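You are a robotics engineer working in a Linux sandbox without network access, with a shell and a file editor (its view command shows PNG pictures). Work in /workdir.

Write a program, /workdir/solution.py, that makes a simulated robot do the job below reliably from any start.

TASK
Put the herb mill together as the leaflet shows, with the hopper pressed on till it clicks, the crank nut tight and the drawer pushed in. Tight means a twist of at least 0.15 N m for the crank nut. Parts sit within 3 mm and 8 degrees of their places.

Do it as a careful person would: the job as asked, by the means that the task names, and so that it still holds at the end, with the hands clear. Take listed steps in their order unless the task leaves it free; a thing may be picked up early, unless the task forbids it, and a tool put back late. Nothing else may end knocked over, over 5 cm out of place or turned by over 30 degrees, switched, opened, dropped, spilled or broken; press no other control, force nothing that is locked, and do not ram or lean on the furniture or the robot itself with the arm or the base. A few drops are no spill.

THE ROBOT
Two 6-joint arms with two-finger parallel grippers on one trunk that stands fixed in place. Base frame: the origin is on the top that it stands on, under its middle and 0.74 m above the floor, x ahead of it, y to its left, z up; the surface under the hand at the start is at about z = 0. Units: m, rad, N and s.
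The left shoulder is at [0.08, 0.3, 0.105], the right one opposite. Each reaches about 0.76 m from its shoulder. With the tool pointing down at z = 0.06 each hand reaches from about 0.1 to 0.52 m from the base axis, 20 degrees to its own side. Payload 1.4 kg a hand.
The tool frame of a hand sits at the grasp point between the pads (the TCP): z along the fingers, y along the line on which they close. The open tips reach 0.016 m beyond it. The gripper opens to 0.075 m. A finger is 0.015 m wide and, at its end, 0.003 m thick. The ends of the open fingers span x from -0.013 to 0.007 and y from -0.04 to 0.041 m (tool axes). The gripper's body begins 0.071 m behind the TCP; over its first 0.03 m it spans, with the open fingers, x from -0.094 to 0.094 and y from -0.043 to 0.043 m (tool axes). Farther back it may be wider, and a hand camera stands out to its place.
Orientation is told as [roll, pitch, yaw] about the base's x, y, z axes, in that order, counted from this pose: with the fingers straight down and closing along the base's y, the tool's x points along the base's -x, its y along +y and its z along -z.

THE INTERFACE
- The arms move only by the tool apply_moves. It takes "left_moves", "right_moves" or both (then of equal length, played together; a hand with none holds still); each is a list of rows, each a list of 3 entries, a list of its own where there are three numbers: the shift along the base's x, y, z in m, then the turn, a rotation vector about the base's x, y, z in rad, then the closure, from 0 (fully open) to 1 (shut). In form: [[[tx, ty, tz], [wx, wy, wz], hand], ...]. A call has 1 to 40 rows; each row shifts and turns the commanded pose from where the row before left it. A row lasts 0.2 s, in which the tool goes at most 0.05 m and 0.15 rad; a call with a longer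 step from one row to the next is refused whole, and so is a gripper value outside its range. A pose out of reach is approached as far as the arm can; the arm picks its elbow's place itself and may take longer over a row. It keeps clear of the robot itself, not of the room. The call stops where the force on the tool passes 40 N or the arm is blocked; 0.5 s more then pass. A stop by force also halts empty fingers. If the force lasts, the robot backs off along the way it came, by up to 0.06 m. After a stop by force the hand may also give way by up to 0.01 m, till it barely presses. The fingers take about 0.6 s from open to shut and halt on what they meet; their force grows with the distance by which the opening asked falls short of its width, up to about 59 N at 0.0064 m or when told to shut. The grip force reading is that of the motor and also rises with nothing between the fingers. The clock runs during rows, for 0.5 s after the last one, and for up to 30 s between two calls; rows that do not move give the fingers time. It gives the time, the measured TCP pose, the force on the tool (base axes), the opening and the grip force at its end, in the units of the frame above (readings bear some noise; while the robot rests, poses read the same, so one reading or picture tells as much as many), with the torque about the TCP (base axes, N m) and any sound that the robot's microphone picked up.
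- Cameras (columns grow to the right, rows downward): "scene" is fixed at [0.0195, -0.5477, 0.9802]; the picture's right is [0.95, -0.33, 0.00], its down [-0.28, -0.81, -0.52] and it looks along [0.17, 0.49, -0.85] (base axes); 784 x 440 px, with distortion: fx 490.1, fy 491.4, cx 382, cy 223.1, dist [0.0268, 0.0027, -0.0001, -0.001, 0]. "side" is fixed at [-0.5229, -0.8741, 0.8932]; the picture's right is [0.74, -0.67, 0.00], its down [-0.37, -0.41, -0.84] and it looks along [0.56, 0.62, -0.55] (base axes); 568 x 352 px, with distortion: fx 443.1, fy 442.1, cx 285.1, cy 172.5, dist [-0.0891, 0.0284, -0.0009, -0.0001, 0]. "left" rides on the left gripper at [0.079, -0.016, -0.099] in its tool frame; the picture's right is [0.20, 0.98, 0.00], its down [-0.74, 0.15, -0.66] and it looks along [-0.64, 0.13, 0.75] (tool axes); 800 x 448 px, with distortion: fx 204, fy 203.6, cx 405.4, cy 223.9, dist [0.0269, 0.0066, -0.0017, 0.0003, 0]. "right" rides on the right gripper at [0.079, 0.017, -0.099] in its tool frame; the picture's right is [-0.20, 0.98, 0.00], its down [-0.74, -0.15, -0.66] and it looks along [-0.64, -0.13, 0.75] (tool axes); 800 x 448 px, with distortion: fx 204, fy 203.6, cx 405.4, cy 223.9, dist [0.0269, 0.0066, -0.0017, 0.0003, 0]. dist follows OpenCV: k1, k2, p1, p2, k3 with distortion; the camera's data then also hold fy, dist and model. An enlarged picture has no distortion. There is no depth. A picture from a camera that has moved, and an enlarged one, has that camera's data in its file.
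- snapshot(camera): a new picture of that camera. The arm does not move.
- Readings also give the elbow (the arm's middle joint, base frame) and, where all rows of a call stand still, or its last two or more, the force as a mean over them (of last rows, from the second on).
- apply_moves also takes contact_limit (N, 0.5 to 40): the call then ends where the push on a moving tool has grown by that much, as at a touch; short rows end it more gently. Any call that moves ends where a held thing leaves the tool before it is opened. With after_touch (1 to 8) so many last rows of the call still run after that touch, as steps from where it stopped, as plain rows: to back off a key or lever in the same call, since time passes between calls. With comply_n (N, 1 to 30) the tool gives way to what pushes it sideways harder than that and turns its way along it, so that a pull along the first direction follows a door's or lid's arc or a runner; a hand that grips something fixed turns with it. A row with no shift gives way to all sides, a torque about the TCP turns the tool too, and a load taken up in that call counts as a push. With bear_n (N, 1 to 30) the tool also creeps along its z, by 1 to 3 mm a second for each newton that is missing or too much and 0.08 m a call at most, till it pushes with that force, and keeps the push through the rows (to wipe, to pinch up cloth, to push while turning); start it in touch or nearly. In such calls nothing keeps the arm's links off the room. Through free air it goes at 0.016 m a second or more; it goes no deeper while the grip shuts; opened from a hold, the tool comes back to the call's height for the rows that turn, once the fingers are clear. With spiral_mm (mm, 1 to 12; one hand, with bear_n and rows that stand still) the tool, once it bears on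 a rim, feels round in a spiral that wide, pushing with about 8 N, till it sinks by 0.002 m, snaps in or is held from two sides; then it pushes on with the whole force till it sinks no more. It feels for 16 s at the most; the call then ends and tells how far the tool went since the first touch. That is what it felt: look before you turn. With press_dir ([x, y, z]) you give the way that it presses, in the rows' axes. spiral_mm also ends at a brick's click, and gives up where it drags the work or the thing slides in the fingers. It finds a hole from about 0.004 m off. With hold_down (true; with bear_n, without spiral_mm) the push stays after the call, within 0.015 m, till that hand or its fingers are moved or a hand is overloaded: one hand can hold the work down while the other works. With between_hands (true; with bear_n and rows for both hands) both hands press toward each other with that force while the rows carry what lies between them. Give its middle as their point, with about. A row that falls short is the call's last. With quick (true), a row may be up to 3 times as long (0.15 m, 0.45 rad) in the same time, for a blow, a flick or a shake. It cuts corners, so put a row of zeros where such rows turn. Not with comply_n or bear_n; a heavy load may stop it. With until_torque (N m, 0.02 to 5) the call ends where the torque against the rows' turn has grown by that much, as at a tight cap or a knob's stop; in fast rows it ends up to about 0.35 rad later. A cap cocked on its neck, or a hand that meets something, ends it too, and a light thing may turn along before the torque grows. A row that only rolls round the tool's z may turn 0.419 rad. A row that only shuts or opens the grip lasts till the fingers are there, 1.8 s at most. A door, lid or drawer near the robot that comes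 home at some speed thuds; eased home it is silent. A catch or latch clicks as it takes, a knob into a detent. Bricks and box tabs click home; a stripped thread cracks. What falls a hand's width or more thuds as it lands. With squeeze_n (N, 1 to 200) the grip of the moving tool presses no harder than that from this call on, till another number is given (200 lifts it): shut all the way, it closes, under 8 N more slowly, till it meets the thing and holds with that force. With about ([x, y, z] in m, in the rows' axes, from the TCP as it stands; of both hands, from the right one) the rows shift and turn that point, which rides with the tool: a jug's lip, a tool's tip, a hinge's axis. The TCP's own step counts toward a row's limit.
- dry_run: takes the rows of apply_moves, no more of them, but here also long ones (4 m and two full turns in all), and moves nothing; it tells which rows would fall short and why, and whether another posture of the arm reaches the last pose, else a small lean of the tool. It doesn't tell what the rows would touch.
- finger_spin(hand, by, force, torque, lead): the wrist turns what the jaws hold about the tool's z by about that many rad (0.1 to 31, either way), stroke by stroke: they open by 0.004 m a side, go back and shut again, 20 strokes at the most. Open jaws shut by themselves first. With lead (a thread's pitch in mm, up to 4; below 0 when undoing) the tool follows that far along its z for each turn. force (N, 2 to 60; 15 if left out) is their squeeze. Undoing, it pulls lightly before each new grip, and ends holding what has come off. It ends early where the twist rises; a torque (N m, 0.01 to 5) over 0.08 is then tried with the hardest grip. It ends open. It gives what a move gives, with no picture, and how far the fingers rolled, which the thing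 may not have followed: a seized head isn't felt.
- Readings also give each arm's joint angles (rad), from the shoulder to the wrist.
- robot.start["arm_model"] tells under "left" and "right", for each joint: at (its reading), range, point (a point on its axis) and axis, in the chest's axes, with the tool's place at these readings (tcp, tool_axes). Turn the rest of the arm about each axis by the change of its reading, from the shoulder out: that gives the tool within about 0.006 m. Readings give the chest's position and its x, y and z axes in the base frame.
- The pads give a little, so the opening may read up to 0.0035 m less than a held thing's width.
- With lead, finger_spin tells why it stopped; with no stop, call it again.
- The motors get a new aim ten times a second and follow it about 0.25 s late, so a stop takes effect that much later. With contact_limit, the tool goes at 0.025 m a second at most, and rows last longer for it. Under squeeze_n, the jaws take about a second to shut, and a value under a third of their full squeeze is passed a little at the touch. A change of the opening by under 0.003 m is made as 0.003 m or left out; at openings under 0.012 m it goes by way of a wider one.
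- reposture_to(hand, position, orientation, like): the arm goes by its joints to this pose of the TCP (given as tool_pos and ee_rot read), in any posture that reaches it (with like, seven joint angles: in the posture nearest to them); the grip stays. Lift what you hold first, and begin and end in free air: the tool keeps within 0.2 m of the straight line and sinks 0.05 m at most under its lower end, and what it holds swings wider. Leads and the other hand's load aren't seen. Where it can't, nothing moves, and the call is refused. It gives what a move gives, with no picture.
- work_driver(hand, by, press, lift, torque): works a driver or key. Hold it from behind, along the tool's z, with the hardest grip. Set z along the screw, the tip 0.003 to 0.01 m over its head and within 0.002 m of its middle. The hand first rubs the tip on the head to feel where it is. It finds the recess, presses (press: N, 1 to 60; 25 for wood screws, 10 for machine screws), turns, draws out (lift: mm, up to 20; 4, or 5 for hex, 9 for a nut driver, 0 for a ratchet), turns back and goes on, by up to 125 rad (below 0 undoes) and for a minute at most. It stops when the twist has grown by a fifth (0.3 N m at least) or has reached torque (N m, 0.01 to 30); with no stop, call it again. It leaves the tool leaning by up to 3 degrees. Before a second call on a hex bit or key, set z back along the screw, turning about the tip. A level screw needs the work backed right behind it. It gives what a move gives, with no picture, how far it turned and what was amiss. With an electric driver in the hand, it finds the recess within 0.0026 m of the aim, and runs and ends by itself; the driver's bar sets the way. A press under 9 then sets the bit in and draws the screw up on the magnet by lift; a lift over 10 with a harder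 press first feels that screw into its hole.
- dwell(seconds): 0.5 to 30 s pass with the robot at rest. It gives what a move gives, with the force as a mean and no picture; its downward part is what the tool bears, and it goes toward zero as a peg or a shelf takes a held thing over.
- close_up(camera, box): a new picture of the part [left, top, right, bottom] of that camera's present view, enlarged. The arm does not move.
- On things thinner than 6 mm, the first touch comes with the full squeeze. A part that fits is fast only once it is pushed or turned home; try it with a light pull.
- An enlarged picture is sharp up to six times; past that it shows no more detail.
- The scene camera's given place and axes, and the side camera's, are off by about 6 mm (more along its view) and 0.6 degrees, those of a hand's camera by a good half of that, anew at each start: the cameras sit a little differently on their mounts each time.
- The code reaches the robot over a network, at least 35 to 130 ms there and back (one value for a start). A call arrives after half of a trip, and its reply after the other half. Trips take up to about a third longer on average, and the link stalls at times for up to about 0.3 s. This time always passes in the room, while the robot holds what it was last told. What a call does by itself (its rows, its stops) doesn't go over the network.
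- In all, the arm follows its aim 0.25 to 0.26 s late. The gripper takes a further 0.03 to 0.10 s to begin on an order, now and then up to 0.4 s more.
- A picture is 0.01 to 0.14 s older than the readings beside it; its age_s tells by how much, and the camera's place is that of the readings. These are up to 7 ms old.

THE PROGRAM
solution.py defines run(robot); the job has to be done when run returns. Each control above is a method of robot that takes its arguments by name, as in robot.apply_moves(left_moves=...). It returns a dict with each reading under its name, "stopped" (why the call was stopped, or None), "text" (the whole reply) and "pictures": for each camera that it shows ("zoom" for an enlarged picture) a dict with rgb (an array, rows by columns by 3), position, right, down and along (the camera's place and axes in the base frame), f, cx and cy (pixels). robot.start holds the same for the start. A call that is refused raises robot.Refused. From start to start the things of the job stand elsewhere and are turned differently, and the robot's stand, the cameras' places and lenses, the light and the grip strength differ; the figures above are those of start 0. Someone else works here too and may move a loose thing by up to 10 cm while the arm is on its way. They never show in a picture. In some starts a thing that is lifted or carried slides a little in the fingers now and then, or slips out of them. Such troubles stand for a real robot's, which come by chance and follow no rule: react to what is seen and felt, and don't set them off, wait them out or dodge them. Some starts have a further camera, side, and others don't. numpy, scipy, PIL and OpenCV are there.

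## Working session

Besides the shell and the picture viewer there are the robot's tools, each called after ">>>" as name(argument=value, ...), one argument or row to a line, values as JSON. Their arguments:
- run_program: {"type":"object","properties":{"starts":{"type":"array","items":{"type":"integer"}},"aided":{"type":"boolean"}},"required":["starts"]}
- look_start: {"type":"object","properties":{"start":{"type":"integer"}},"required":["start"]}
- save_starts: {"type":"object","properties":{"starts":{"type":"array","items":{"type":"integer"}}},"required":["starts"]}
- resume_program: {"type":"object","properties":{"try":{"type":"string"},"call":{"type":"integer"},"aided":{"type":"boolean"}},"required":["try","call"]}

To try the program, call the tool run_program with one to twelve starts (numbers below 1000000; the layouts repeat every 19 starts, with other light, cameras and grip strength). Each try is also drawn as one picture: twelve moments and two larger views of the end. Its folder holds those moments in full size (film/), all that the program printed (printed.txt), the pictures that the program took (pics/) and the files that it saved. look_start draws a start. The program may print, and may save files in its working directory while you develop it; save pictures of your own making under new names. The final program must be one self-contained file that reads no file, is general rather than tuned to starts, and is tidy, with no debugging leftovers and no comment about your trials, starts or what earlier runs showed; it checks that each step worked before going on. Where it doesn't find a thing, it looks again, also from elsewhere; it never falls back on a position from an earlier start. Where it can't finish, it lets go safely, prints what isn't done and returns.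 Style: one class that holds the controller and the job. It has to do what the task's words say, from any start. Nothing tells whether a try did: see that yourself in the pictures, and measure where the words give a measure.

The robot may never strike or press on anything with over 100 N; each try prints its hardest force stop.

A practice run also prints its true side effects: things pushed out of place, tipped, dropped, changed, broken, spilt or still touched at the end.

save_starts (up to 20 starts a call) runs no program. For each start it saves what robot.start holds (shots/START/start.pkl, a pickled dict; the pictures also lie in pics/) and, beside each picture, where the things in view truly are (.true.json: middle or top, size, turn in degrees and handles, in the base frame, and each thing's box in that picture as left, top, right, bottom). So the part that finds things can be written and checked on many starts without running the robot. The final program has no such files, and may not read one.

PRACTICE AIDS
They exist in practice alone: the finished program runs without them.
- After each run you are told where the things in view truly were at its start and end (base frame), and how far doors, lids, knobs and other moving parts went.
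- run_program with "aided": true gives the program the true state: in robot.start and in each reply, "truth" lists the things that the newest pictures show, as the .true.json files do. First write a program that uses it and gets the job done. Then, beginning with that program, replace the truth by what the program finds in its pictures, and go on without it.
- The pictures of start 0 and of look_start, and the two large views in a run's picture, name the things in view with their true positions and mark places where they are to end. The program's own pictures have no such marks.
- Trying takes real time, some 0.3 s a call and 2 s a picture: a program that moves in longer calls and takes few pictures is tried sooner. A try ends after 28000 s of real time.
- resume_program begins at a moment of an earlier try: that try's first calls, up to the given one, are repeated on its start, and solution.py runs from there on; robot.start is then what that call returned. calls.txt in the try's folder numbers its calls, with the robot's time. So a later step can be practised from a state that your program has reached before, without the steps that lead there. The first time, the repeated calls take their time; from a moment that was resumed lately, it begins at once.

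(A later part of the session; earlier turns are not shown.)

>>> run_program(
  starts=[181,182,183,184,185,186,187,188,189,190,191,192],
)

```text
start 181: the program ran to its end; ended at 1201 s after 866 calls; force stops 0; side effects: none; picture: runs/057_start181/film.png
truly, at the start (base frame, m): mill base middle [0.31, -0.113, 0.035], turned -165.0 degrees; ring burr middle [0.345, 0.063, 0.02], turned -71.0 degrees; burr spindle middle [0.616, 0.122, 0.01], turned 127.0 degrees; bearing bush middle [0.4, -0.526, 0.018], turned -90.0 degrees; hopper lid middle [0.433, -0.289, 0.019], turned 138.0 degrees; mill crank middle [0.239, -0.392, 0.025], turned 12.0 degrees; mill drawer middle [0.244, 0.265, 0.027], turned -54.0 degrees; mill hopper middle [0.525, 0.264, 0.038], turned -168.0 degrees; crank nut middle [0.325, -0.278, 0.015], turned -38.0 degrees; parts board middle [0.376, 0.162, 0.009], turned -91.0 degrees; parts board middle [0.364, -0.418, 0.004], turned -91.0 degrees; leaflet middle [0.631, -0.133, 0.133], turned -91.0 degrees
truly, at the end (base frame, m): mill base middle [0.31, -0.113, 0.035], turned -165.0 degrees; ring burr middle [0.313, -0.124, 0.07], turned -164.0 degrees; burr spindle middle [0.313, -0.126, 0.107], turned 103.0 degrees; bearing bush middle [0.313, -0.126, 0.106], turned -30.0 degrees; hopper lid middle [0.313, -0.126, 0.123], turned -169.0 degrees; mill crank middle [0.276, -0.137, 0.152], turned -163.0 degrees; mill drawer middle [0.309, -0.105, 0.031], turned -165.0 degrees; mill hopper middle [0.313, -0.125, 0.088], turned 152.0 degrees; crank nut middle [0.313, -0.126, 0.155], turned 38.0 degrees; parts board middle [0.364, -0.418, 0.004], turned -91.0 degrees; parts board middle [0.376, 0.162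, 0.009], turned -91.0 degrees; leaflet middle [0.631, -0.133, 0.133], turned -91.0 degrees
Trying to fit the lid: the lid won't go in.
The mill is put together.

start 182: the program ran to its end; ended at 1081 s after 726 calls; force stops 0; side effects: none; picture: runs/057_start182/film.png
truly, at the start (base frame, m): mill base middle [0.386, 0.041, 0.035], turned -91.0 degrees; ring burr middle [0.213, 0.197, 0.02], turned 139.0 degrees; burr spindle middle [0.232, -0.019, 0.056], turned -165.0 degrees; bearing bush middle [0.414, -0.167, 0.018], turned -22.0 degrees; hopper lid middle [0.206, -0.222, 0.019], turned -84.0 degrees; mill crank middle [0.496, -0.392, 0.025], turned -28.0 degrees; mill drawer middle [0.258, 0.372, 0.027], turned 81.0 degrees; mill hopper middle [0.381, 0.198, 0.038], turned 48.0 degrees; crank nut middle [0.486, -0.259, 0.015], turned 34.0 degrees; parts board middle [0.355, 0.321, 0.009], turned -89.0 degrees; parts board middle [0.364, -0.26, 0.004], turned -89.0 degrees; leaflet middle [0.621, 0.035, 0.133], turned -89.0 degrees; washing tub middle [0.296, -0.685, 0.03], turned -90.0 degrees; tea towel middle [0.279, -0.704, 0.028], its own corners [[0.287, -0.605, 0.009], [0.387, -0.648, 0.005], [0.343, -0.704, 0.035], [0.163, -0.696, 0.005]], 17% lying open
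truly, at the end (base frame, m): mill base middle [0.386, 0.041, 0.035], turned -91.0 degrees; ring burr middle [0.398, 0.041, 0.07], turned 90.0 degrees; burr spindle middle [0.399, 0.041, 0.107], turned 85.0 degrees; bearing bush middle [0.399, 0.041, 0.106], turned -12.0 degrees; hopper lid middle [0.399, 0.041, 0.123], turned -31.0 degrees; mill crank middle [0.399, 0.002, 0.153], turned -89.0 degrees; mill drawer middle [0.378, 0.04, 0.031], turned -91.0 degrees; mill hopper middle [0.398, 0.041, 0.088], turned 33.0 degrees; crank nut middle [0.399, 0.04, 0.155], turned -113.0 degrees; parts board middle [0.364, -0.26, 0.004], turned -89.0 degrees; parts board middle [0.355, 0.321, 0.009], turned -89.0 degrees
Trying to fit the crank: the crank isn't where it was.
The mill is put together.

start 183: the program ran to its end; ended at 1351 s after 862 calls; force stops 0; side effects: none; picture: runs/057_start183/film.png
truly, at the start (base frame, m): mill base middle [0.34, 0.043, 0.035], turned -18.0 degrees; ring burr middle [0.358, 0.212, 0.02], turned -16.0 degrees; burr spindle middle [0.251, 0.429, 0.064], turned 47.0 degrees; bearing bush middle [0.353, -0.055, 0.01], turned 127.0 degrees; hopper lid middle [0.428, -0.21, 0.019], turned 137.0 degrees; mill crank middle [0.2, -0.187, 0.025], turned 109.0 degrees; mill drawer middle [0.507, 0.49, 0.027], turned 67.0 degrees; mill hopper middle [0.505, 0.361, 0.038], turned -171.0 degrees; crank nut middle [0.219, -0.277, 0.015], turned -83.0 degrees; parts board middle [0.346, -0.238, 0.004], turned -92.0 degrees; parts board middle [0.371, 0.342, 0.009], turned -92.0 degrees; leaflet middle [0.62, 0.041, 0.133], turned -92.0 degrees; washing tub middle [0.296, -0.685, 0.03], turned -90.0 degrees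; tea towel middle [0.279, -0.704, 0.028], its own corners [[0.287, -0.605, 0.009], [0.387, -0.648, 0.005], [0.343, -0.704, 0.035], [0.163, -0.696, 0.005]], 17% lying open
truly, at the end (base frame, m): mill base middle [0.34, 0.043, 0.035], turned -18.0 degrees; ring burr middle [0.344, 0.055, 0.07], turned -18.0 degrees; burr spindle middle [0.344, 0.055, 0.106], turned 154.0 degrees; hopper lid middle [0.343, 0.055, 0.123], turned 178.0 degrees; mill crank middle [0.38, 0.041, 0.153], turned -21.0 degrees; mill drawer middle [0.337, 0.035, 0.031], turned -18.0 degrees; mill hopper middle [0.344, 0.055, 0.088], turned 146.0 degrees; crank nut middle [0.344, 0.054, 0.155], turned 0.0 degrees; parts board middle [0.371, 0.342, 0.009], turned -92.0 degrees; parts board middle [0.346, -0.238, 0.004], turned -92.0 degrees
Trying to fit the ring: the left arm was stopped in row 10 (left hand): the held thing left the tool; the commanded pose is now the measured one.
The mill is put together.

start 184: the program ran to its end; ended at 1311 s after 933 calls; force stops 0; side effects: none; picture: runs/057_start184/film.png
truly, at the start (base frame, m): mill base middle [0.373, 0.257, 0.035], turned -88.0 degrees; ring burr middle [0.263, 0.638, 0.02], turned 75.0 degrees; burr spindle middle [0.259, 0.378, 0.056], turned -27.0 degrees; bearing bush middle [0.169, 0.117, 0.018], turned 51.0 degrees; hopper lid middle [0.366, 0.065, 0.019], turned 9.0 degrees; mill crank middle [0.414, -0.043, 0.025], turned -138.0 degrees; mill drawer middle [0.162, 0.652, 0.027], turned -164.0 degrees; mill hopper middle [0.461, 0.594, 0.038], turned 174.0 degrees; crank nut middle [0.193, -0.083, 0.015], turned -14.0 degrees; leaflet middle [0.578, 0.281, 0.133], turned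 -91.0 degrees; washing tub middle [0.296, -0.485, 0.03], turned -90.0 degrees; tea towel middle [0.279, -0.504, 0.028], its own corners [[0.287, -0.405, 0.009], [0.387, -0.448, 0.005], [0.343, -0.504, 0.035], [0.163, -0.496, 0.005]], 17% lying open; parts board middle [0.32, 0.574, 0.009], turned -91.0 degrees; parts board middle [0.314, -0.006, 0.004], turned -91.0 degrees
truly, at the end (base frame, m): mill base middle [0.373, 0.257, 0.035], turned -88.0 degrees; ring burr middle [0.385, 0.258, 0.07], turned 92.0 degrees; burr spindle middle [0.385, 0.257, 0.107], turned 91.0 degrees; bearing bush middle [0.386, 0.258, 0.106], turned 135.0 degrees; hopper lid middle [0.386, 0.258, 0.123], turned 39.0 degrees; mill crank middle [0.387, 0.219, 0.152], turned -88.0 degrees; mill drawer middle [0.365, 0.257, 0.031], turned -88.0 degrees; mill hopper middle [0.385, 0.258, 0.088], turned 138.0 degrees; crank nut middle [0.386, 0.257, 0.155], turned 83.0 degrees; tea towel middle [0.279, -0.504, 0.028], its own corners [[0.287, -0.405, 0.009], [0.387, -0.448, 0.005], [0.343, -0.504, 0.035], [0.163, -0.496, 0.005]], 17% lying open; washing tub middle [0.296, -0.485, 0.03], turned -90.0 degrees; leaflet middle [0.578, 0.281, 0.133], turned -91.0 degrees; parts board middle [0.32, 0.574, 0.009], turned -91.0 degrees; parts board middle [0.314, -0.006, 0.004], turned -91.0 degrees
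Trying to fit the spindle: the spindle won't go in.
Trying to fit the crank: the crank isn't where it was.
The mill is put together.

start 185: the program ran to its end; ended at 1233 s after 825 calls; force stops 0; side effects: none; picture: runs/057_start185/film.png
truly, at the start (base frame, m): mill base middle [0.355, 0.085, 0.035], turned 61.0 degrees; ring burr middle [0.386, 0.301, 0.02], turned 145.0 degrees; burr spindle middle [0.588, 0.33, 0.01], turned -52.0 degrees; bearing bush middle [0.393, -0.289, 0.018], turned -111.0 degrees; hopper lid middle [0.385, -0.379, 0.017], turned 6.0 degrees; mill crank middle [0.182, -0.271, 0.025], turned -52.0 degrees; mill drawer middle [0.196, 0.175, 0.023], turned 5.0 degrees; mill hopper middle [0.398, 0.399, 0.038], turned -174.0 degrees; crank nut middle [0.298, -0.054, 0.007], turned -107.0 degrees; parts board middle [0.346, 0.358, 0.009], turned -90.0 degrees; parts board middle [0.346, -0.222, 0.004], turned -90.0 degrees; leaflet middle [0.607, 0.068, 0.133], turned -90.0 degrees; washing tub middle [0.296, -0.685, 0.03], turned -90.0 degrees; tea towel middle [0.279, -0.704, 0.028], its own corners [[0.287, -0.605, 0.009], [0.387, -0.648, 0.005], [0.343, -0.704, 0.035], [0.163, -0.696, 0.005]], 17% lying open
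truly, at the end (base frame, m): mill base middle [0.355, 0.085, 0.035], turned 61.0 degrees; ring burr middle [0.345, 0.091, 0.07], turned 60.0 degrees; burr spindle middle [0.345, 0.091, 0.106], turned 149.0 degrees; bearing bush middle [0.345, 0.091, 0.106], turned -96.0 degrees; hopper lid middle [0.345, 0.091, 0.123], turned 93.0 degrees; mill crank middle [0.361, 0.127, 0.153], turned 66.0 degrees; mill drawer middle [0.363, 0.081, 0.031], turned 61.0 degrees; mill hopper middle [0.345, 0.091, 0.088], turned 131.0 degrees; crank nut middle [0.345, 0.092, 0.155], turned 62.0 degrees; parts board middle [0.346, 0.358, 0.009], turned -90.0 degrees; parts board middle [0.346, -0.222, 0.004], turned -90.0 degrees
The mill is put together.

start 186: the program ran to its end; ended at 997 s after 696 calls; force stops 0; side effects: none; picture: runs/057_start186/film.png
truly, at the start (base frame, m): mill base middle [0.328, 0.051, 0.035], turned 146.0 degrees; ring burr middle [0.203, 0.197, 0.018], turned 82.0 degrees; burr spindle middle [0.408, 0.228, 0.064], turned 95.0 degrees; bearing bush middle [0.191, -0.102, 0.018], turned 22.0 degrees; hopper lid middle [0.352, -0.135, 0.019], turned -87.0 degrees; mill crank middle [0.317, -0.275, 0.025], turned -84.0 degrees; mill drawer middle [0.186, 0.414, 0.027], turned 120.0 degrees; mill hopper middle [0.362, 0.435, 0.038], turned -96.0 degrees; crank nut middle [0.37, -0.289, 0.015], turned 58.0 degrees; parts board middle [0.346, 0.358, 0.009], turned -90.0 degrees; parts board middle [0.346, -0.222, 0.004], turned -90.0 degrees; leaflet middle [0.607, 0.068, 0.133], turned -90.0 degrees; washing tub middle [0.296, -0.685, 0.03], turned -90.0 degrees; tea towel middle [0.279, -0.704, 0.028], its own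 corners [[0.287, -0.605, 0.009], [0.387, -0.648, 0.005], [0.343, -0.704, 0.035], [0.163, -0.696, 0.005]], 17% lying open
truly, at the end (base frame, m): mill base middle [0.328, 0.051, 0.035], turned 146.0 degrees; ring burr middle [0.321, 0.042, 0.07], turned 145.0 degrees; burr spindle middle [0.321, 0.042, 0.107], turned -36.0 degrees; bearing bush middle [0.321, 0.042, 0.106], turned 21.0 degrees; hopper lid middle [0.322, 0.041, 0.123], turned -111.0 degrees; mill crank middle [0.29, 0.064, 0.153], turned 145.0 degrees; mill drawer middle [0.333, 0.057, 0.031], turned 146.0 degrees; mill hopper middle [0.321, 0.041, 0.088], turned -159.0 degrees; crank nut middle [0.321, 0.043, 0.155], turned -45.0 degrees; parts board middle [0.346, 0.358, 0.009], turned -90.0 degrees; parts board middle [0.346, -0.222, 0.004], turned -90.0 degrees; leaflet middle [0.607, 0.068, 0.133], turned -90.0 degrees
The mill is put together.

start 187: the program ran to its end; ended at 1211 s after 779 calls; force stops 0; side effects: none; picture: runs/057_start187/film.png
truly, at the start (base frame, m): mill base middle [0.382, 0.106, 0.035], turned 74.0 degrees; ring burr middle [0.231, 0.238, 0.02], turned 67.0 degrees; burr spindle middle [0.455, 0.34, 0.064], turned -174.0 degrees; bearing bush middle [0.444, -0.216, 0.018], turned -111.0 degrees; hopper lid middle [0.216, -0.296, 0.019], turned 109.0 degrees; mill crank middle [0.396, -0.341, 0.025], turned 144.0 degrees; mill drawer middle [0.184, 0.401, 0.027], turned -86.0 degrees; mill hopper middle [0.41, 0.488, 0.038], turned -31.0 degrees; crank nut middle [0.469, -0.261, 0.015], turned -63.0 degrees; parts board middle [0.347, -0.21, 0.004], turned -89.0 degrees; parts board middle [0.341, 0.37, 0.009], turned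 -89.0 degrees; washing tub middle [0.296, -0.685, 0.03], turned -90.0 degrees; leaflet middle [0.605, 0.083, 0.133], turned -89.0 degrees; tea towel middle [0.279, -0.704, 0.028], its own corners [[0.287, -0.605, 0.009], [0.387, -0.648, 0.005], [0.343, -0.704, 0.035], [0.163, -0.696, 0.005]], 17% lying open
truly, at the end (base frame, m): mill base middle [0.331, 0.097, 0.035], turned 75.0 degrees; ring burr middle [0.318, 0.101, 0.07], turned 76.0 degrees; burr spindle middle [0.319, 0.1, 0.106], turned -20.0 degrees; bearing bush middle [0.319, 0.1, 0.106], turned -50.0 degrees; hopper lid middle [0.319, 0.1, 0.123], turned 108.0 degrees; mill crank middle [0.329, 0.138, 0.153], turned 75.0 degrees; mill drawer middle [0.339, 0.096, 0.031], turned 75.0 degrees; mill hopper middle [0.319, 0.1, 0.088], turned -94.0 degrees; crank nut middle [0.319, 0.101, 0.155], turned 97.0 degrees; parts board middle [0.341, 0.37, 0.009], turned -89.0 degrees; parts board middle [0.347, -0.21, 0.004], turned -89.0 degrees
Trying to set up the base: the base isn't where it was.
Trying to fit the crank: the right hand can't reach that far.
The mill is put together.

start 188: the program ran to its end; ended at 1458 s after 998 calls; force stops 0; side effects: none; picture: runs/057_start188/film.png
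truly, at the start (base frame, m): mill base middle [0.398, 0.09, 0.035], turned 77.0 degrees; ring burr middle [0.239, 0.049, 0.012], turned 24.0 degrees; burr spindle middle [0.167, 0.134, 0.056], turned 29.0 degrees; bearing bush middle [0.491, -0.229, 0.018], turned 43.0 degrees; hopper lid middle [0.203, -0.193, 0.019], turned -176.0 degrees; mill crank middle [0.398, -0.364, 0.024], turned -33.0 degrees; mill drawer middle [0.323, 0.287, 0.027], turned 75.0 degrees; mill hopper middle [0.495, 0.464, 0.038], turned -170.0 degrees; crank nut middle [0.297, -0.097, 0.015], turned 65.0 degrees; parts board middle [0.374, 0.373, 0.009], turned -92.0 degrees; parts board middle [0.359, -0.207, 0.004], turned -91.0 degrees; leaflet middle [0.628, 0.076, 0.133], turned -91.0 degrees; washing tub middle [0.296, -0.685, 0.03], turned -90.0 degrees; tea towel middle [0.279, -0.704, 0.028], its own corners [[0.287, -0.605, 0.009], [0.387, -0.648, 0.005], [0.343, -0.704, 0.035], [0.163, -0.696, 0.005]], 17% lying open
truly, at the end (base frame, m): mill base middle [0.413, 0.111, 0.035], turned 31.0 degrees; ring burr middle [0.406, 0.122, 0.07], turned 31.0 degrees; burr spindle middle [0.407, 0.122, 0.106], turned 29.0 degrees; bearing bush middle [0.407, 0.121, 0.106], turned -94.0 degrees; hopper lid middle [0.407, 0.122, 0.123], turned -125.0 degrees; mill crank middle [0.44, 0.142, 0.153], turned 32.0 degrees; mill drawer middle [0.417, 0.104, 0.031], turned 31.0 degrees; mill hopper middle [0.407, 0.122, 0.088], turned 137.0 degrees; crank nut middle [0.408, 0.122, 0.155], turned 8.0 degrees; parts board middle [0.359, -0.207, 0.004], turned -91.0 degrees; parts board middle [0.374, 0.373, 0.009], turned -92.0 degrees
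Trying to fit the bush: the bush won't go in.
Trying to fit the bush: the left arm was stopped in row 10 (left hand): the held thing left the tool; the commanded pose is now the measured one.
The mill is put together.

start 189: the program ran to its end; ended at 1292 s after 852 calls; force stops 0; side effects: none; picture: runs/057_start189/film.png
truly, at the start (base frame, m): mill base middle [0.371, 0.096, 0.035], turned 103.0 degrees; ring burr middle [0.308, 0.259, 0.02], turned 102.0 degrees; burr spindle middle [0.313, -0.03, 0.056], turned -159.0 degrees; bearing bush middle [0.202, -0.289, 0.018], turned -115.0 degrees; hopper lid middle [0.19, -0.08, 0.016], turned 12.0 degrees; mill crank middle [0.413, -0.372, 0.025], turned 84.0 degrees; mill drawer middle [0.21, 0.392, 0.027], turned -39.0 degrees; mill hopper middle [0.439, 0.485, 0.038], turned -22.0 degrees; crank nut middle [0.251, -0.264, 0.015], turned -79.0 degrees; parts board middle [0.33, 0.363, 0.009], turned -89.0 degrees; parts board middle [0.344, -0.217, 0.004], turned -89.0 degrees; leaflet middle [0.598, 0.079, 0.133], turned -89.0 degrees; washing tub middle [0.296, -0.685, 0.03], turned -90.0 degrees; tea towel middle [0.279, -0.704, 0.028], its own corners [[0.287, -0.605, 0.009], [0.387, -0.648, 0.005], [0.343, -0.704, 0.035], [0.163, -0.696, 0.005]], 17% lying open
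truly, at the end (base frame, m): mill base middle [0.388, 0.049, 0.035], turned 145.0 degrees; ring burr middle [0.38, 0.04, 0.07], turned 144.0 degrees; burr spindle middle [0.38, 0.04, 0.106], turned 142.0 degrees; bearing bush middle [0.358, 0.044, 0.094], turned -118.0 degrees; hopper lid middle [0.381, 0.039, 0.123], turned -43.0 degrees; mill crank middle [0.349, 0.062, 0.153], turned 145.0 degrees; mill drawer middle [0.393, 0.056, 0.031], turned 145.0 degrees; mill hopper middle [0.381, 0.04, 0.088], turned -88.0 degrees; crank nut middle [0.38, 0.04, 0.155], turned 138.0 degrees; parts board middle [0.33, 0.363, 0.009], turned -89.0 degrees; parts board middle [0.344, -0.217, 0.004], turned -89.0 degrees; leaflet middle [0.598, 0.079, 0.133], turned -89.0 degrees
Trying to fit the ring: the base isn't where it was.
The mill is put together.

start 190: the program ran to its end; ended at 1068 s after 707 calls; force stops 0; side effects: none; picture: runs/057_start190/film.png
truly, at the start (base frame, m): mill base middle [0.356, -0.025, 0.035], turned -60.0 degrees; ring burr middle [0.2, 0.041, 0.012], turned -126.0 degrees; burr spindle middle [0.13, 0.167, 0.056], turned 5.0 degrees; bearing bush middle [0.327, -0.212, 0.018], turned -63.0 degrees; hopper lid middle [0.378, -0.376, 0.019], turned 75.0 degrees; mill crank middle [0.145, -0.132, 0.017], turned 58.0 degrees; mill drawer middle [0.37, 0.364, 0.027], turned 150.0 degrees; mill hopper middle [0.253, 0.221, 0.038], turned -71.0 degrees; crank nut middle [0.293, -0.415, 0.015], turned -161.0 degrees; parts board middle [0.316, 0.277, 0.009], turned -90.0 degrees; parts board middle [0.318, -0.303, 0.004], turned -90.0 degrees; leaflet middle [0.578, -0.012, 0.133], turned -90.0 degrees
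truly, at the end (base frame, m): mill base middle [0.356, -0.025, 0.035], turned -60.0 degrees; ring burr middle [0.366, -0.02, 0.07], turned -60.0 degrees; burr spindle middle [0.367, -0.02, 0.107], turned 120.0 degrees; bearing bush middle [0.367, -0.02, 0.106], turned -59.0 degrees; hopper lid middle [0.367, -0.019, 0.123], turned 134.0 degrees; mill crank middle [0.388, -0.053, 0.152], turned -58.0 degrees; mill drawer middle [0.348, -0.029, 0.031], turned -60.0 degrees; mill hopper middle [0.366, -0.019, 0.088], turned -105.0 degrees; crank nut middle [0.368, -0.021, 0.155], turned 12.0 degrees; parts board middle [0.318, -0.303, 0.004], turned -90.0 degrees; parts board middle [0.316, 0.277, 0.009], turned -90.0 degrees
The mill is put together.

start 191: the program ran to its end; ended at 1107 s after 730 calls; force stops 0; side effects: none; picture: runs/057_start191/film.png
truly, at the start (base frame, m): mill base middle [0.361, -0.128, 0.035], turned -107.0 degrees; ring burr middle [0.187, -0.072, 0.012], turned -111.0 degrees; burr spindle middle [0.379, 0.343, 0.056], turned 61.0 degrees; bearing bush middle [0.631, -0.447, 0.01], turned -152.0 degrees; hopper lid middle [0.423, -0.573, 0.016], turned 68.0 degrees; mill crank middle [0.162, -0.45, 0.025], turned -38.0 degrees; mill drawer middle [0.225, 0.197, 0.027], turned -87.0 degrees; mill hopper middle [0.421, 0.204, 0.038], turned 13.0 degrees; crank nut middle [0.436, -0.288, 0.015], turned -97.0 degrees; parts board middle [0.335, 0.175, 0.009], turned -91.0 degrees; parts board middle [0.325, -0.405, 0.004], turned -91.0 degrees; leaflet middle [0.592, -0.12, 0.133], turned -91.0 degrees
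truly, at the end (base frame, m): mill base middle [0.361, -0.128, 0.035], turned -107.0 degrees; ring burr middle [0.372, -0.132, 0.07], turned -108.0 degrees; burr spindle middle [0.373, -0.132, 0.107], turned -20.0 degrees; bearing bush middle [0.372, -0.132, 0.106], turned -111.0 degrees; hopper lid middle [0.373, -0.132, 0.123], turned 138.0 degrees; mill crank middle [0.362, -0.169, 0.152], turned -106.0 degrees; mill drawer middle [0.353, -0.125, 0.031], turned -108.0 degrees; mill hopper middle [0.373, -0.132, 0.088], turned -21.0 degrees; crank nut middle [0.372, -0.133, 0.155], turned 141.0 degrees; parts board middle [0.325, -0.405, 0.004], turned -91.0 degrees; parts board middle [0.335, 0.175, 0.009], turned -91.0 degrees; leaflet middle [0.592, -0.12, 0.133], turned -91.0 degrees
The mill is put together.

start 192: the program ran to its end; ended at 1182 s after 806 calls; force stops 0; side effects: none; picture: runs/057_start192/film.png
truly, at the start (base frame, m): mill base middle [0.346, 0.087, 0.035], turned 36.0 degrees; ring burr middle [0.457, 0.361, 0.02], turned -65.0 degrees; burr spindle middle [0.359, 0.298, 0.064], turned 156.0 degrees; bearing bush middle [0.401, -0.38, 0.012], turned 175.0 degrees; hopper lid middle [0.397, -0.098, 0.019], turned -113.0 degrees; mill crank middle [0.225, -0.311, 0.025], turned -104.0 degrees; mill drawer middle [0.178, 0.382, 0.026], turned -1.0 degrees; mill hopper middle [0.441, 0.484, 0.038], turned 123.0 degrees; crank nut middle [0.473, -0.237, 0.015], turned 134.0 degrees; parts board middle [0.35, 0.372, 0.009], turned -91.0 degrees; parts board middle [0.344, -0.208, 0.004], turned -91.0 degrees; leaflet middle [0.608, 0.079, 0.133], turned -91.0 degrees; washing tub middle [0.296, -0.685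, 0.03], turned -90.0 degrees; tea towel middle [0.279, -0.704, 0.028], its own corners [[0.287, -0.605, 0.009], [0.387, -0.648, 0.005], [0.343, -0.704, 0.035], [0.163, -0.696, 0.005]], 17% lying open
truly, at the end (base frame, m): mill base middle [0.346, 0.087, 0.035], turned 36.0 degrees; ring burr middle [0.339, 0.097, 0.07], turned -143.0 degrees; burr spindle middle [0.34, 0.097, 0.106], turned -55.0 degrees; bearing bush middle [0.339, 0.097, 0.106], turned 13.0 degrees; hopper lid middle [0.339, 0.096, 0.123], turned -105.0 degrees; mill crank middle [0.37, 0.121, 0.153], turned 38.0 degrees; mill drawer middle [0.351, 0.08, 0.031], turned 36.0 degrees; mill hopper middle [0.339, 0.097, 0.088], turned 66.0 degrees; crank nut middle [0.34, 0.097, 0.155], turned -76.0 degrees; parts board middle [0.35, 0.372, 0.009], turned -91.0 degrees; parts board middle [0.344, -0.208, 0.004], turned -91.0 degrees; leaflet middle [0.608, 0.079, 0.133], turned -91.0 degrees
The mill is put together.
```

```bash
cd /workdir; ls runs/057_start189 runs/057_start189/pics | head -30; ls runs/057_start189/pics | wc -l; sed -n 1,12p runs/057_start189/calls.txt | cut -c1-250; cat mont.py
```

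```text
runs/057_start189:
calls.txt
film
film.png
pics
printed.txt
solution.py

runs/057_start189/pics:
000_left.json
000_left.png
000_right.json
000_right.png
000_scene.json
000_scene.png
000_side.json
000_side.png
004_zoom.json
004_zoom.png
009_zoom.json
009_zoom.png
013_scene.json
013_scene.png
014_left.json
014_left.png
015_right.json
015_right.png
017_left.json
017_left.png
020_left.json
750
1 1.0 s reposture_to
2 3.4 s apply_moves
3 4.3 s apply_moves
4 4.4 s close_up
5 5.2 s reposture_to
6 7.2 s apply_moves
7 8.2 s apply_moves
8 8.2 s close_up
9 10.5 s apply_moves
10 12.7 s apply_moves
11 12.7 s snapshot
12 12.8 s snapshot
import sys,cv2,numpy as np,glob,os
# usage: mont.py rundir cols width idx...   (idx: n-th picture after the start ones, or a glob in the run folder)
if os.path.exists('v/a.png'): os.remove('v/a.png')
d=sorted(glob.glob('runs/'+sys.argv[1]+'*'))[0]; cols=int(sys.argv[2]); w=int(sys.argv[3]); ims=[]
allp=sorted([f for f in glob.glob(f'{d}/pics/*.png') if not os.path.basename(f).startswith('000')],key=lambda f:int(os.path.basename(f).split('_')[0]))
for k in sys.argv[4:]:
    for f in ([allp[int(k)-1]] if k.isdigit() else sorted(glob.glob(f'{d}/{k}'))):
        im=cv2.imread(f); im=cv2.resize(im,(w,int(w*0.56)),interpolation=cv2.INTER_AREA); cv2.putText(im,k if k.isdigit() else os.path.basename(f)[:-4],(4,18),0,0.6,(0,255,255),2); ims.append(im)
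while len(ims)%cols: ims.append(ims[0]*0)
cv2.imwrite('v/a.png',np.vstack([np.hstack(ims[i:i+cols]) for i in range(0,len(ims),cols)]))
```

View /workdir/runs/057_start189/film.png

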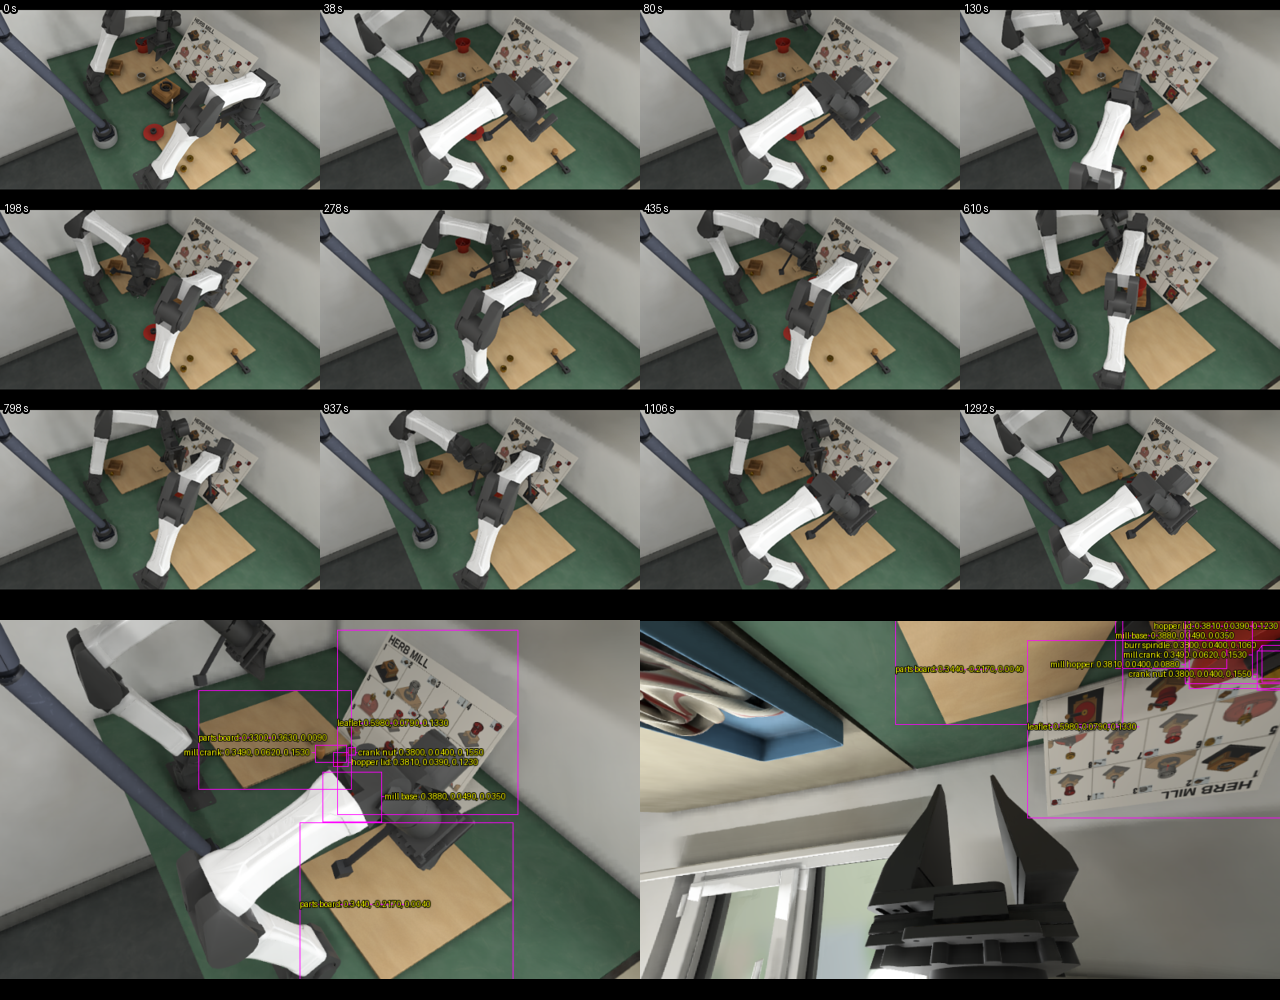

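```bash
cd /workdir; awk '$2>360 && $2<480' runs/057_start189/calls.txt | awk '{printf "%s:%s:%s ", $1,$2,substr($4,1,5)}'; echo; awk '$4=="close_up"||$4=="snapshot"{n++; if($2>360&&$2<480) printf "%d(c%s) ", n, $1}' runs/057_start189/calls.txt; ls runs/057_start189/pics/*.png | xargs -n1 basename | sort -n | awk -F_ '$1>250 && $1<420' | tr '\n' ' '
```

```text
239:360.4:apply 240:360.4:close 241:363.3:apply 242:363.4:close 243:363.5:close 244:363.7:close 245:363.8:close 246:365.4:apply 247:365.4:close 248:365.6:close 249:366.9:apply 250:366.9:close 251:367.1:close 252:368.6:apply 253:368.6:close 254:368.8:close 255:369.8:apply 256:369.9:close 257:370.1:close 258:371.3:apply 259:371.4:close 260:371.5:close 261:372.6:apply 262:372.7:close 263:372.8:close 264:374.1:apply 265:374.2:close 266:374.4:close 267:375.6:apply 268:375.7:close 269:375.8:close 270:376.9:apply 271:377.0:close 272:377.1:close 273:378.4:apply 274:378.5:close 275:378.6:close 276:379.9:apply 277:379.9:close 278:380.1:close 279:381.2:apply 280:383.8:apply 281:383.9:close 282:384.0:close 283:387.0:apply 284:388.2:apply 285:390.4:apply 286:390.4:close 287:392.9:apply 288:392.9:close 289:394.4:apply 290:395.4:apply 291:395.4:close 292:396.5:apply 293:400.6:apply 294:402.0:apply 295:404.8:apply 296:407.2:apply 297:408.4:apply 298:412.8:apply 299:412.9:close 300:414.3:apply 301:414.4:close 302:415.6:apply 303:415.6:close 304:416.7:apply 305:417.9:apply 306:420.2:apply 307:420.3:close 308:428.7:apply 309:428.8:close 310:432.1:apply 311:432.1:close 312:432.3:close 313:432.4:close 314:433.9:apply 315:434.0:close 316:434.2:close 317:435.5:apply 318:435.5:close 319:435.7:close 320:437.1:apply 321:437.2:close 322:437.3:close 323:438.8:apply 324:438.9:close 325:439.0:close 326:440.1:apply 327:440.2:close 328:440.3:close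 329:441.4:apply 330:441.5:close 331:441.6:close 332:442.7:apply 333:442.8:close 334:442.9:close 335:444.1:apply 336:444.1:close 337:444.3:close 338:445.6:apply 339:445.6:close 340:445.8:close 341:447.1:apply 342:447.2:close 343:447.5:close 344:448.6:apply 345:448.7:close 346:448.8:close 347:450.1:apply 348:450.2:close 349:450.3:close 350:451.9:apply 351:451.9:close 352:452.1:close 353:453.4:apply 354:453.4:close 355:453.6:close 356:454.9:apply 357:455.0:close 358:455.1:close 359:456.3:apply 360:456.3:close 361:456.5:close 362:458.8:apply 363:458.9:close 364:459.0:close 365:460.4:apply 366:460.4:close 367:460.6:close 368:461.9:apply 369:464.0:apply 370:464.1:close 371:464.3:close 372:465.7:apply 373:468.4:apply 374:472.4:apply 375:472.5:close 376:473.9:apply 377:474.0:close 378:475.2:apply 379:475.3:close 380:476.3:apply 381:477.3:apply 382:479.0:apply 
110(c240) 111(c242) 112(c243) 113(c244) 114(c245) 115(c247) 116(c248) 117(c250) 118(c251) 119(c253) 120(c254) 121(c256) 122(c257) 123(c259) 124(c260) 125(c262) 126(c263) 127(c265) 128(c266) 129(c268) 130(c269) 131(c271) 132(c272) 133(c274) 134(c275) 135(c277) 136(c278) 137(c281) 138(c282) 139(c286) 140(c288) 141(c291) 142(c299) 143(c301) 144(c303) 145(c307) 146(c309) 147(c311) 148(c312) 149(c313) 150(c315) 151(c316) 152(c318) 153(c319) 154(c321) 155(c322) 156(c324) 157(c325) 158(c327) 159(c328) 160(c330) 161(c331) 162(c333) 163(c334) 164(c336) 165(c337) 166(c339) 167(c340) 168(c342) 169(c343) 170(c345) 171(c346) 172(c348) 173(c349) 174(c351) 175(c352) 176(c354) 177(c355) 178(c357) 179(c358) 180(c360) 181(c361) 182(c363) 183(c364) 184(c366) 185(c367) 186(c370) 187(c371) 188(c375) 189(c377) 190(c379) 253_zoom.png 254_zoom.png 257_zoom.png 259_zoom.png 261_zoom.png 266_zoom.png 271_zoom.png 273_zoom.png 274_zoom.png 275_zoom.png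 276_zoom.png 278_zoom.png 279_zoom.png 281_zoom.png 282_zoom.png 285_zoom.png 286_zoom.png 288_zoom.png 289_zoom.png 291_zoom.png 292_zoom.png 294_zoom.png 295_zoom.png 297_zoom.png 298_zoom.png 300_zoom.png 301_zoom.png 303_zoom.png 304_zoom.png 306_zoom.png 307_zoom.png 309_zoom.png 310_zoom.png 313_zoom.png 314_zoom.png 319_zoom.png 321_zoom.png 324_zoom.png 333_zoom.png 335_zoom.png 337_zoom.png 341_zoom.png 343_zoom.png 345_zoom.png 346_zoom.png 347_zoom.png 349_zoom.png 350_zoom.png 353_zoom.png 354_zoom.png 356_zoom.png 357_zoom.png 359_zoom.png 360_zoom.png 362_zoom.png 363_zoom.png 365_zoom.png 366_zoom.png 368_zoom.png 369_zoom.png 371_zoom.png 372_zoom.png 374_zoom.png 375_zoom.png 377_zoom.png 378_zoom.png 380_zoom.png 381_zoom.png 383_zoom.png 384_zoom.png 386_zoom.png 387_zoom.png 389_zoom.png 390_zoom.png 392_zoom.png 393_zoom.png 395_zoom.png 396_zoom.png 399_zoom.png 400_zoom.png 402_zoom.png 403_zoom.png 406_zoom.png 407_zoom.png 411_zoom.png 413_zoom.png 415_zoom.png 
```

```bash
cd /workdir; python3 mont.py 057_start189 5 320 $(for n in 341 343 345 346 347 349 350 353 354 356 357 359 360 362 363 365 366 368 369 371 372 374 375 377 378; do echo pics/${n}_zoom.png; done); cp v/a.png v/b.png; python3 mont.py 057_start189 5 320 $(for n in 380 381 383 384 386 387 389 390 392 393 395 396 399 400 402 403 406 407 411 413; do echo pics/${n}_zoom.png; done)
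```

```text
(no output)
```

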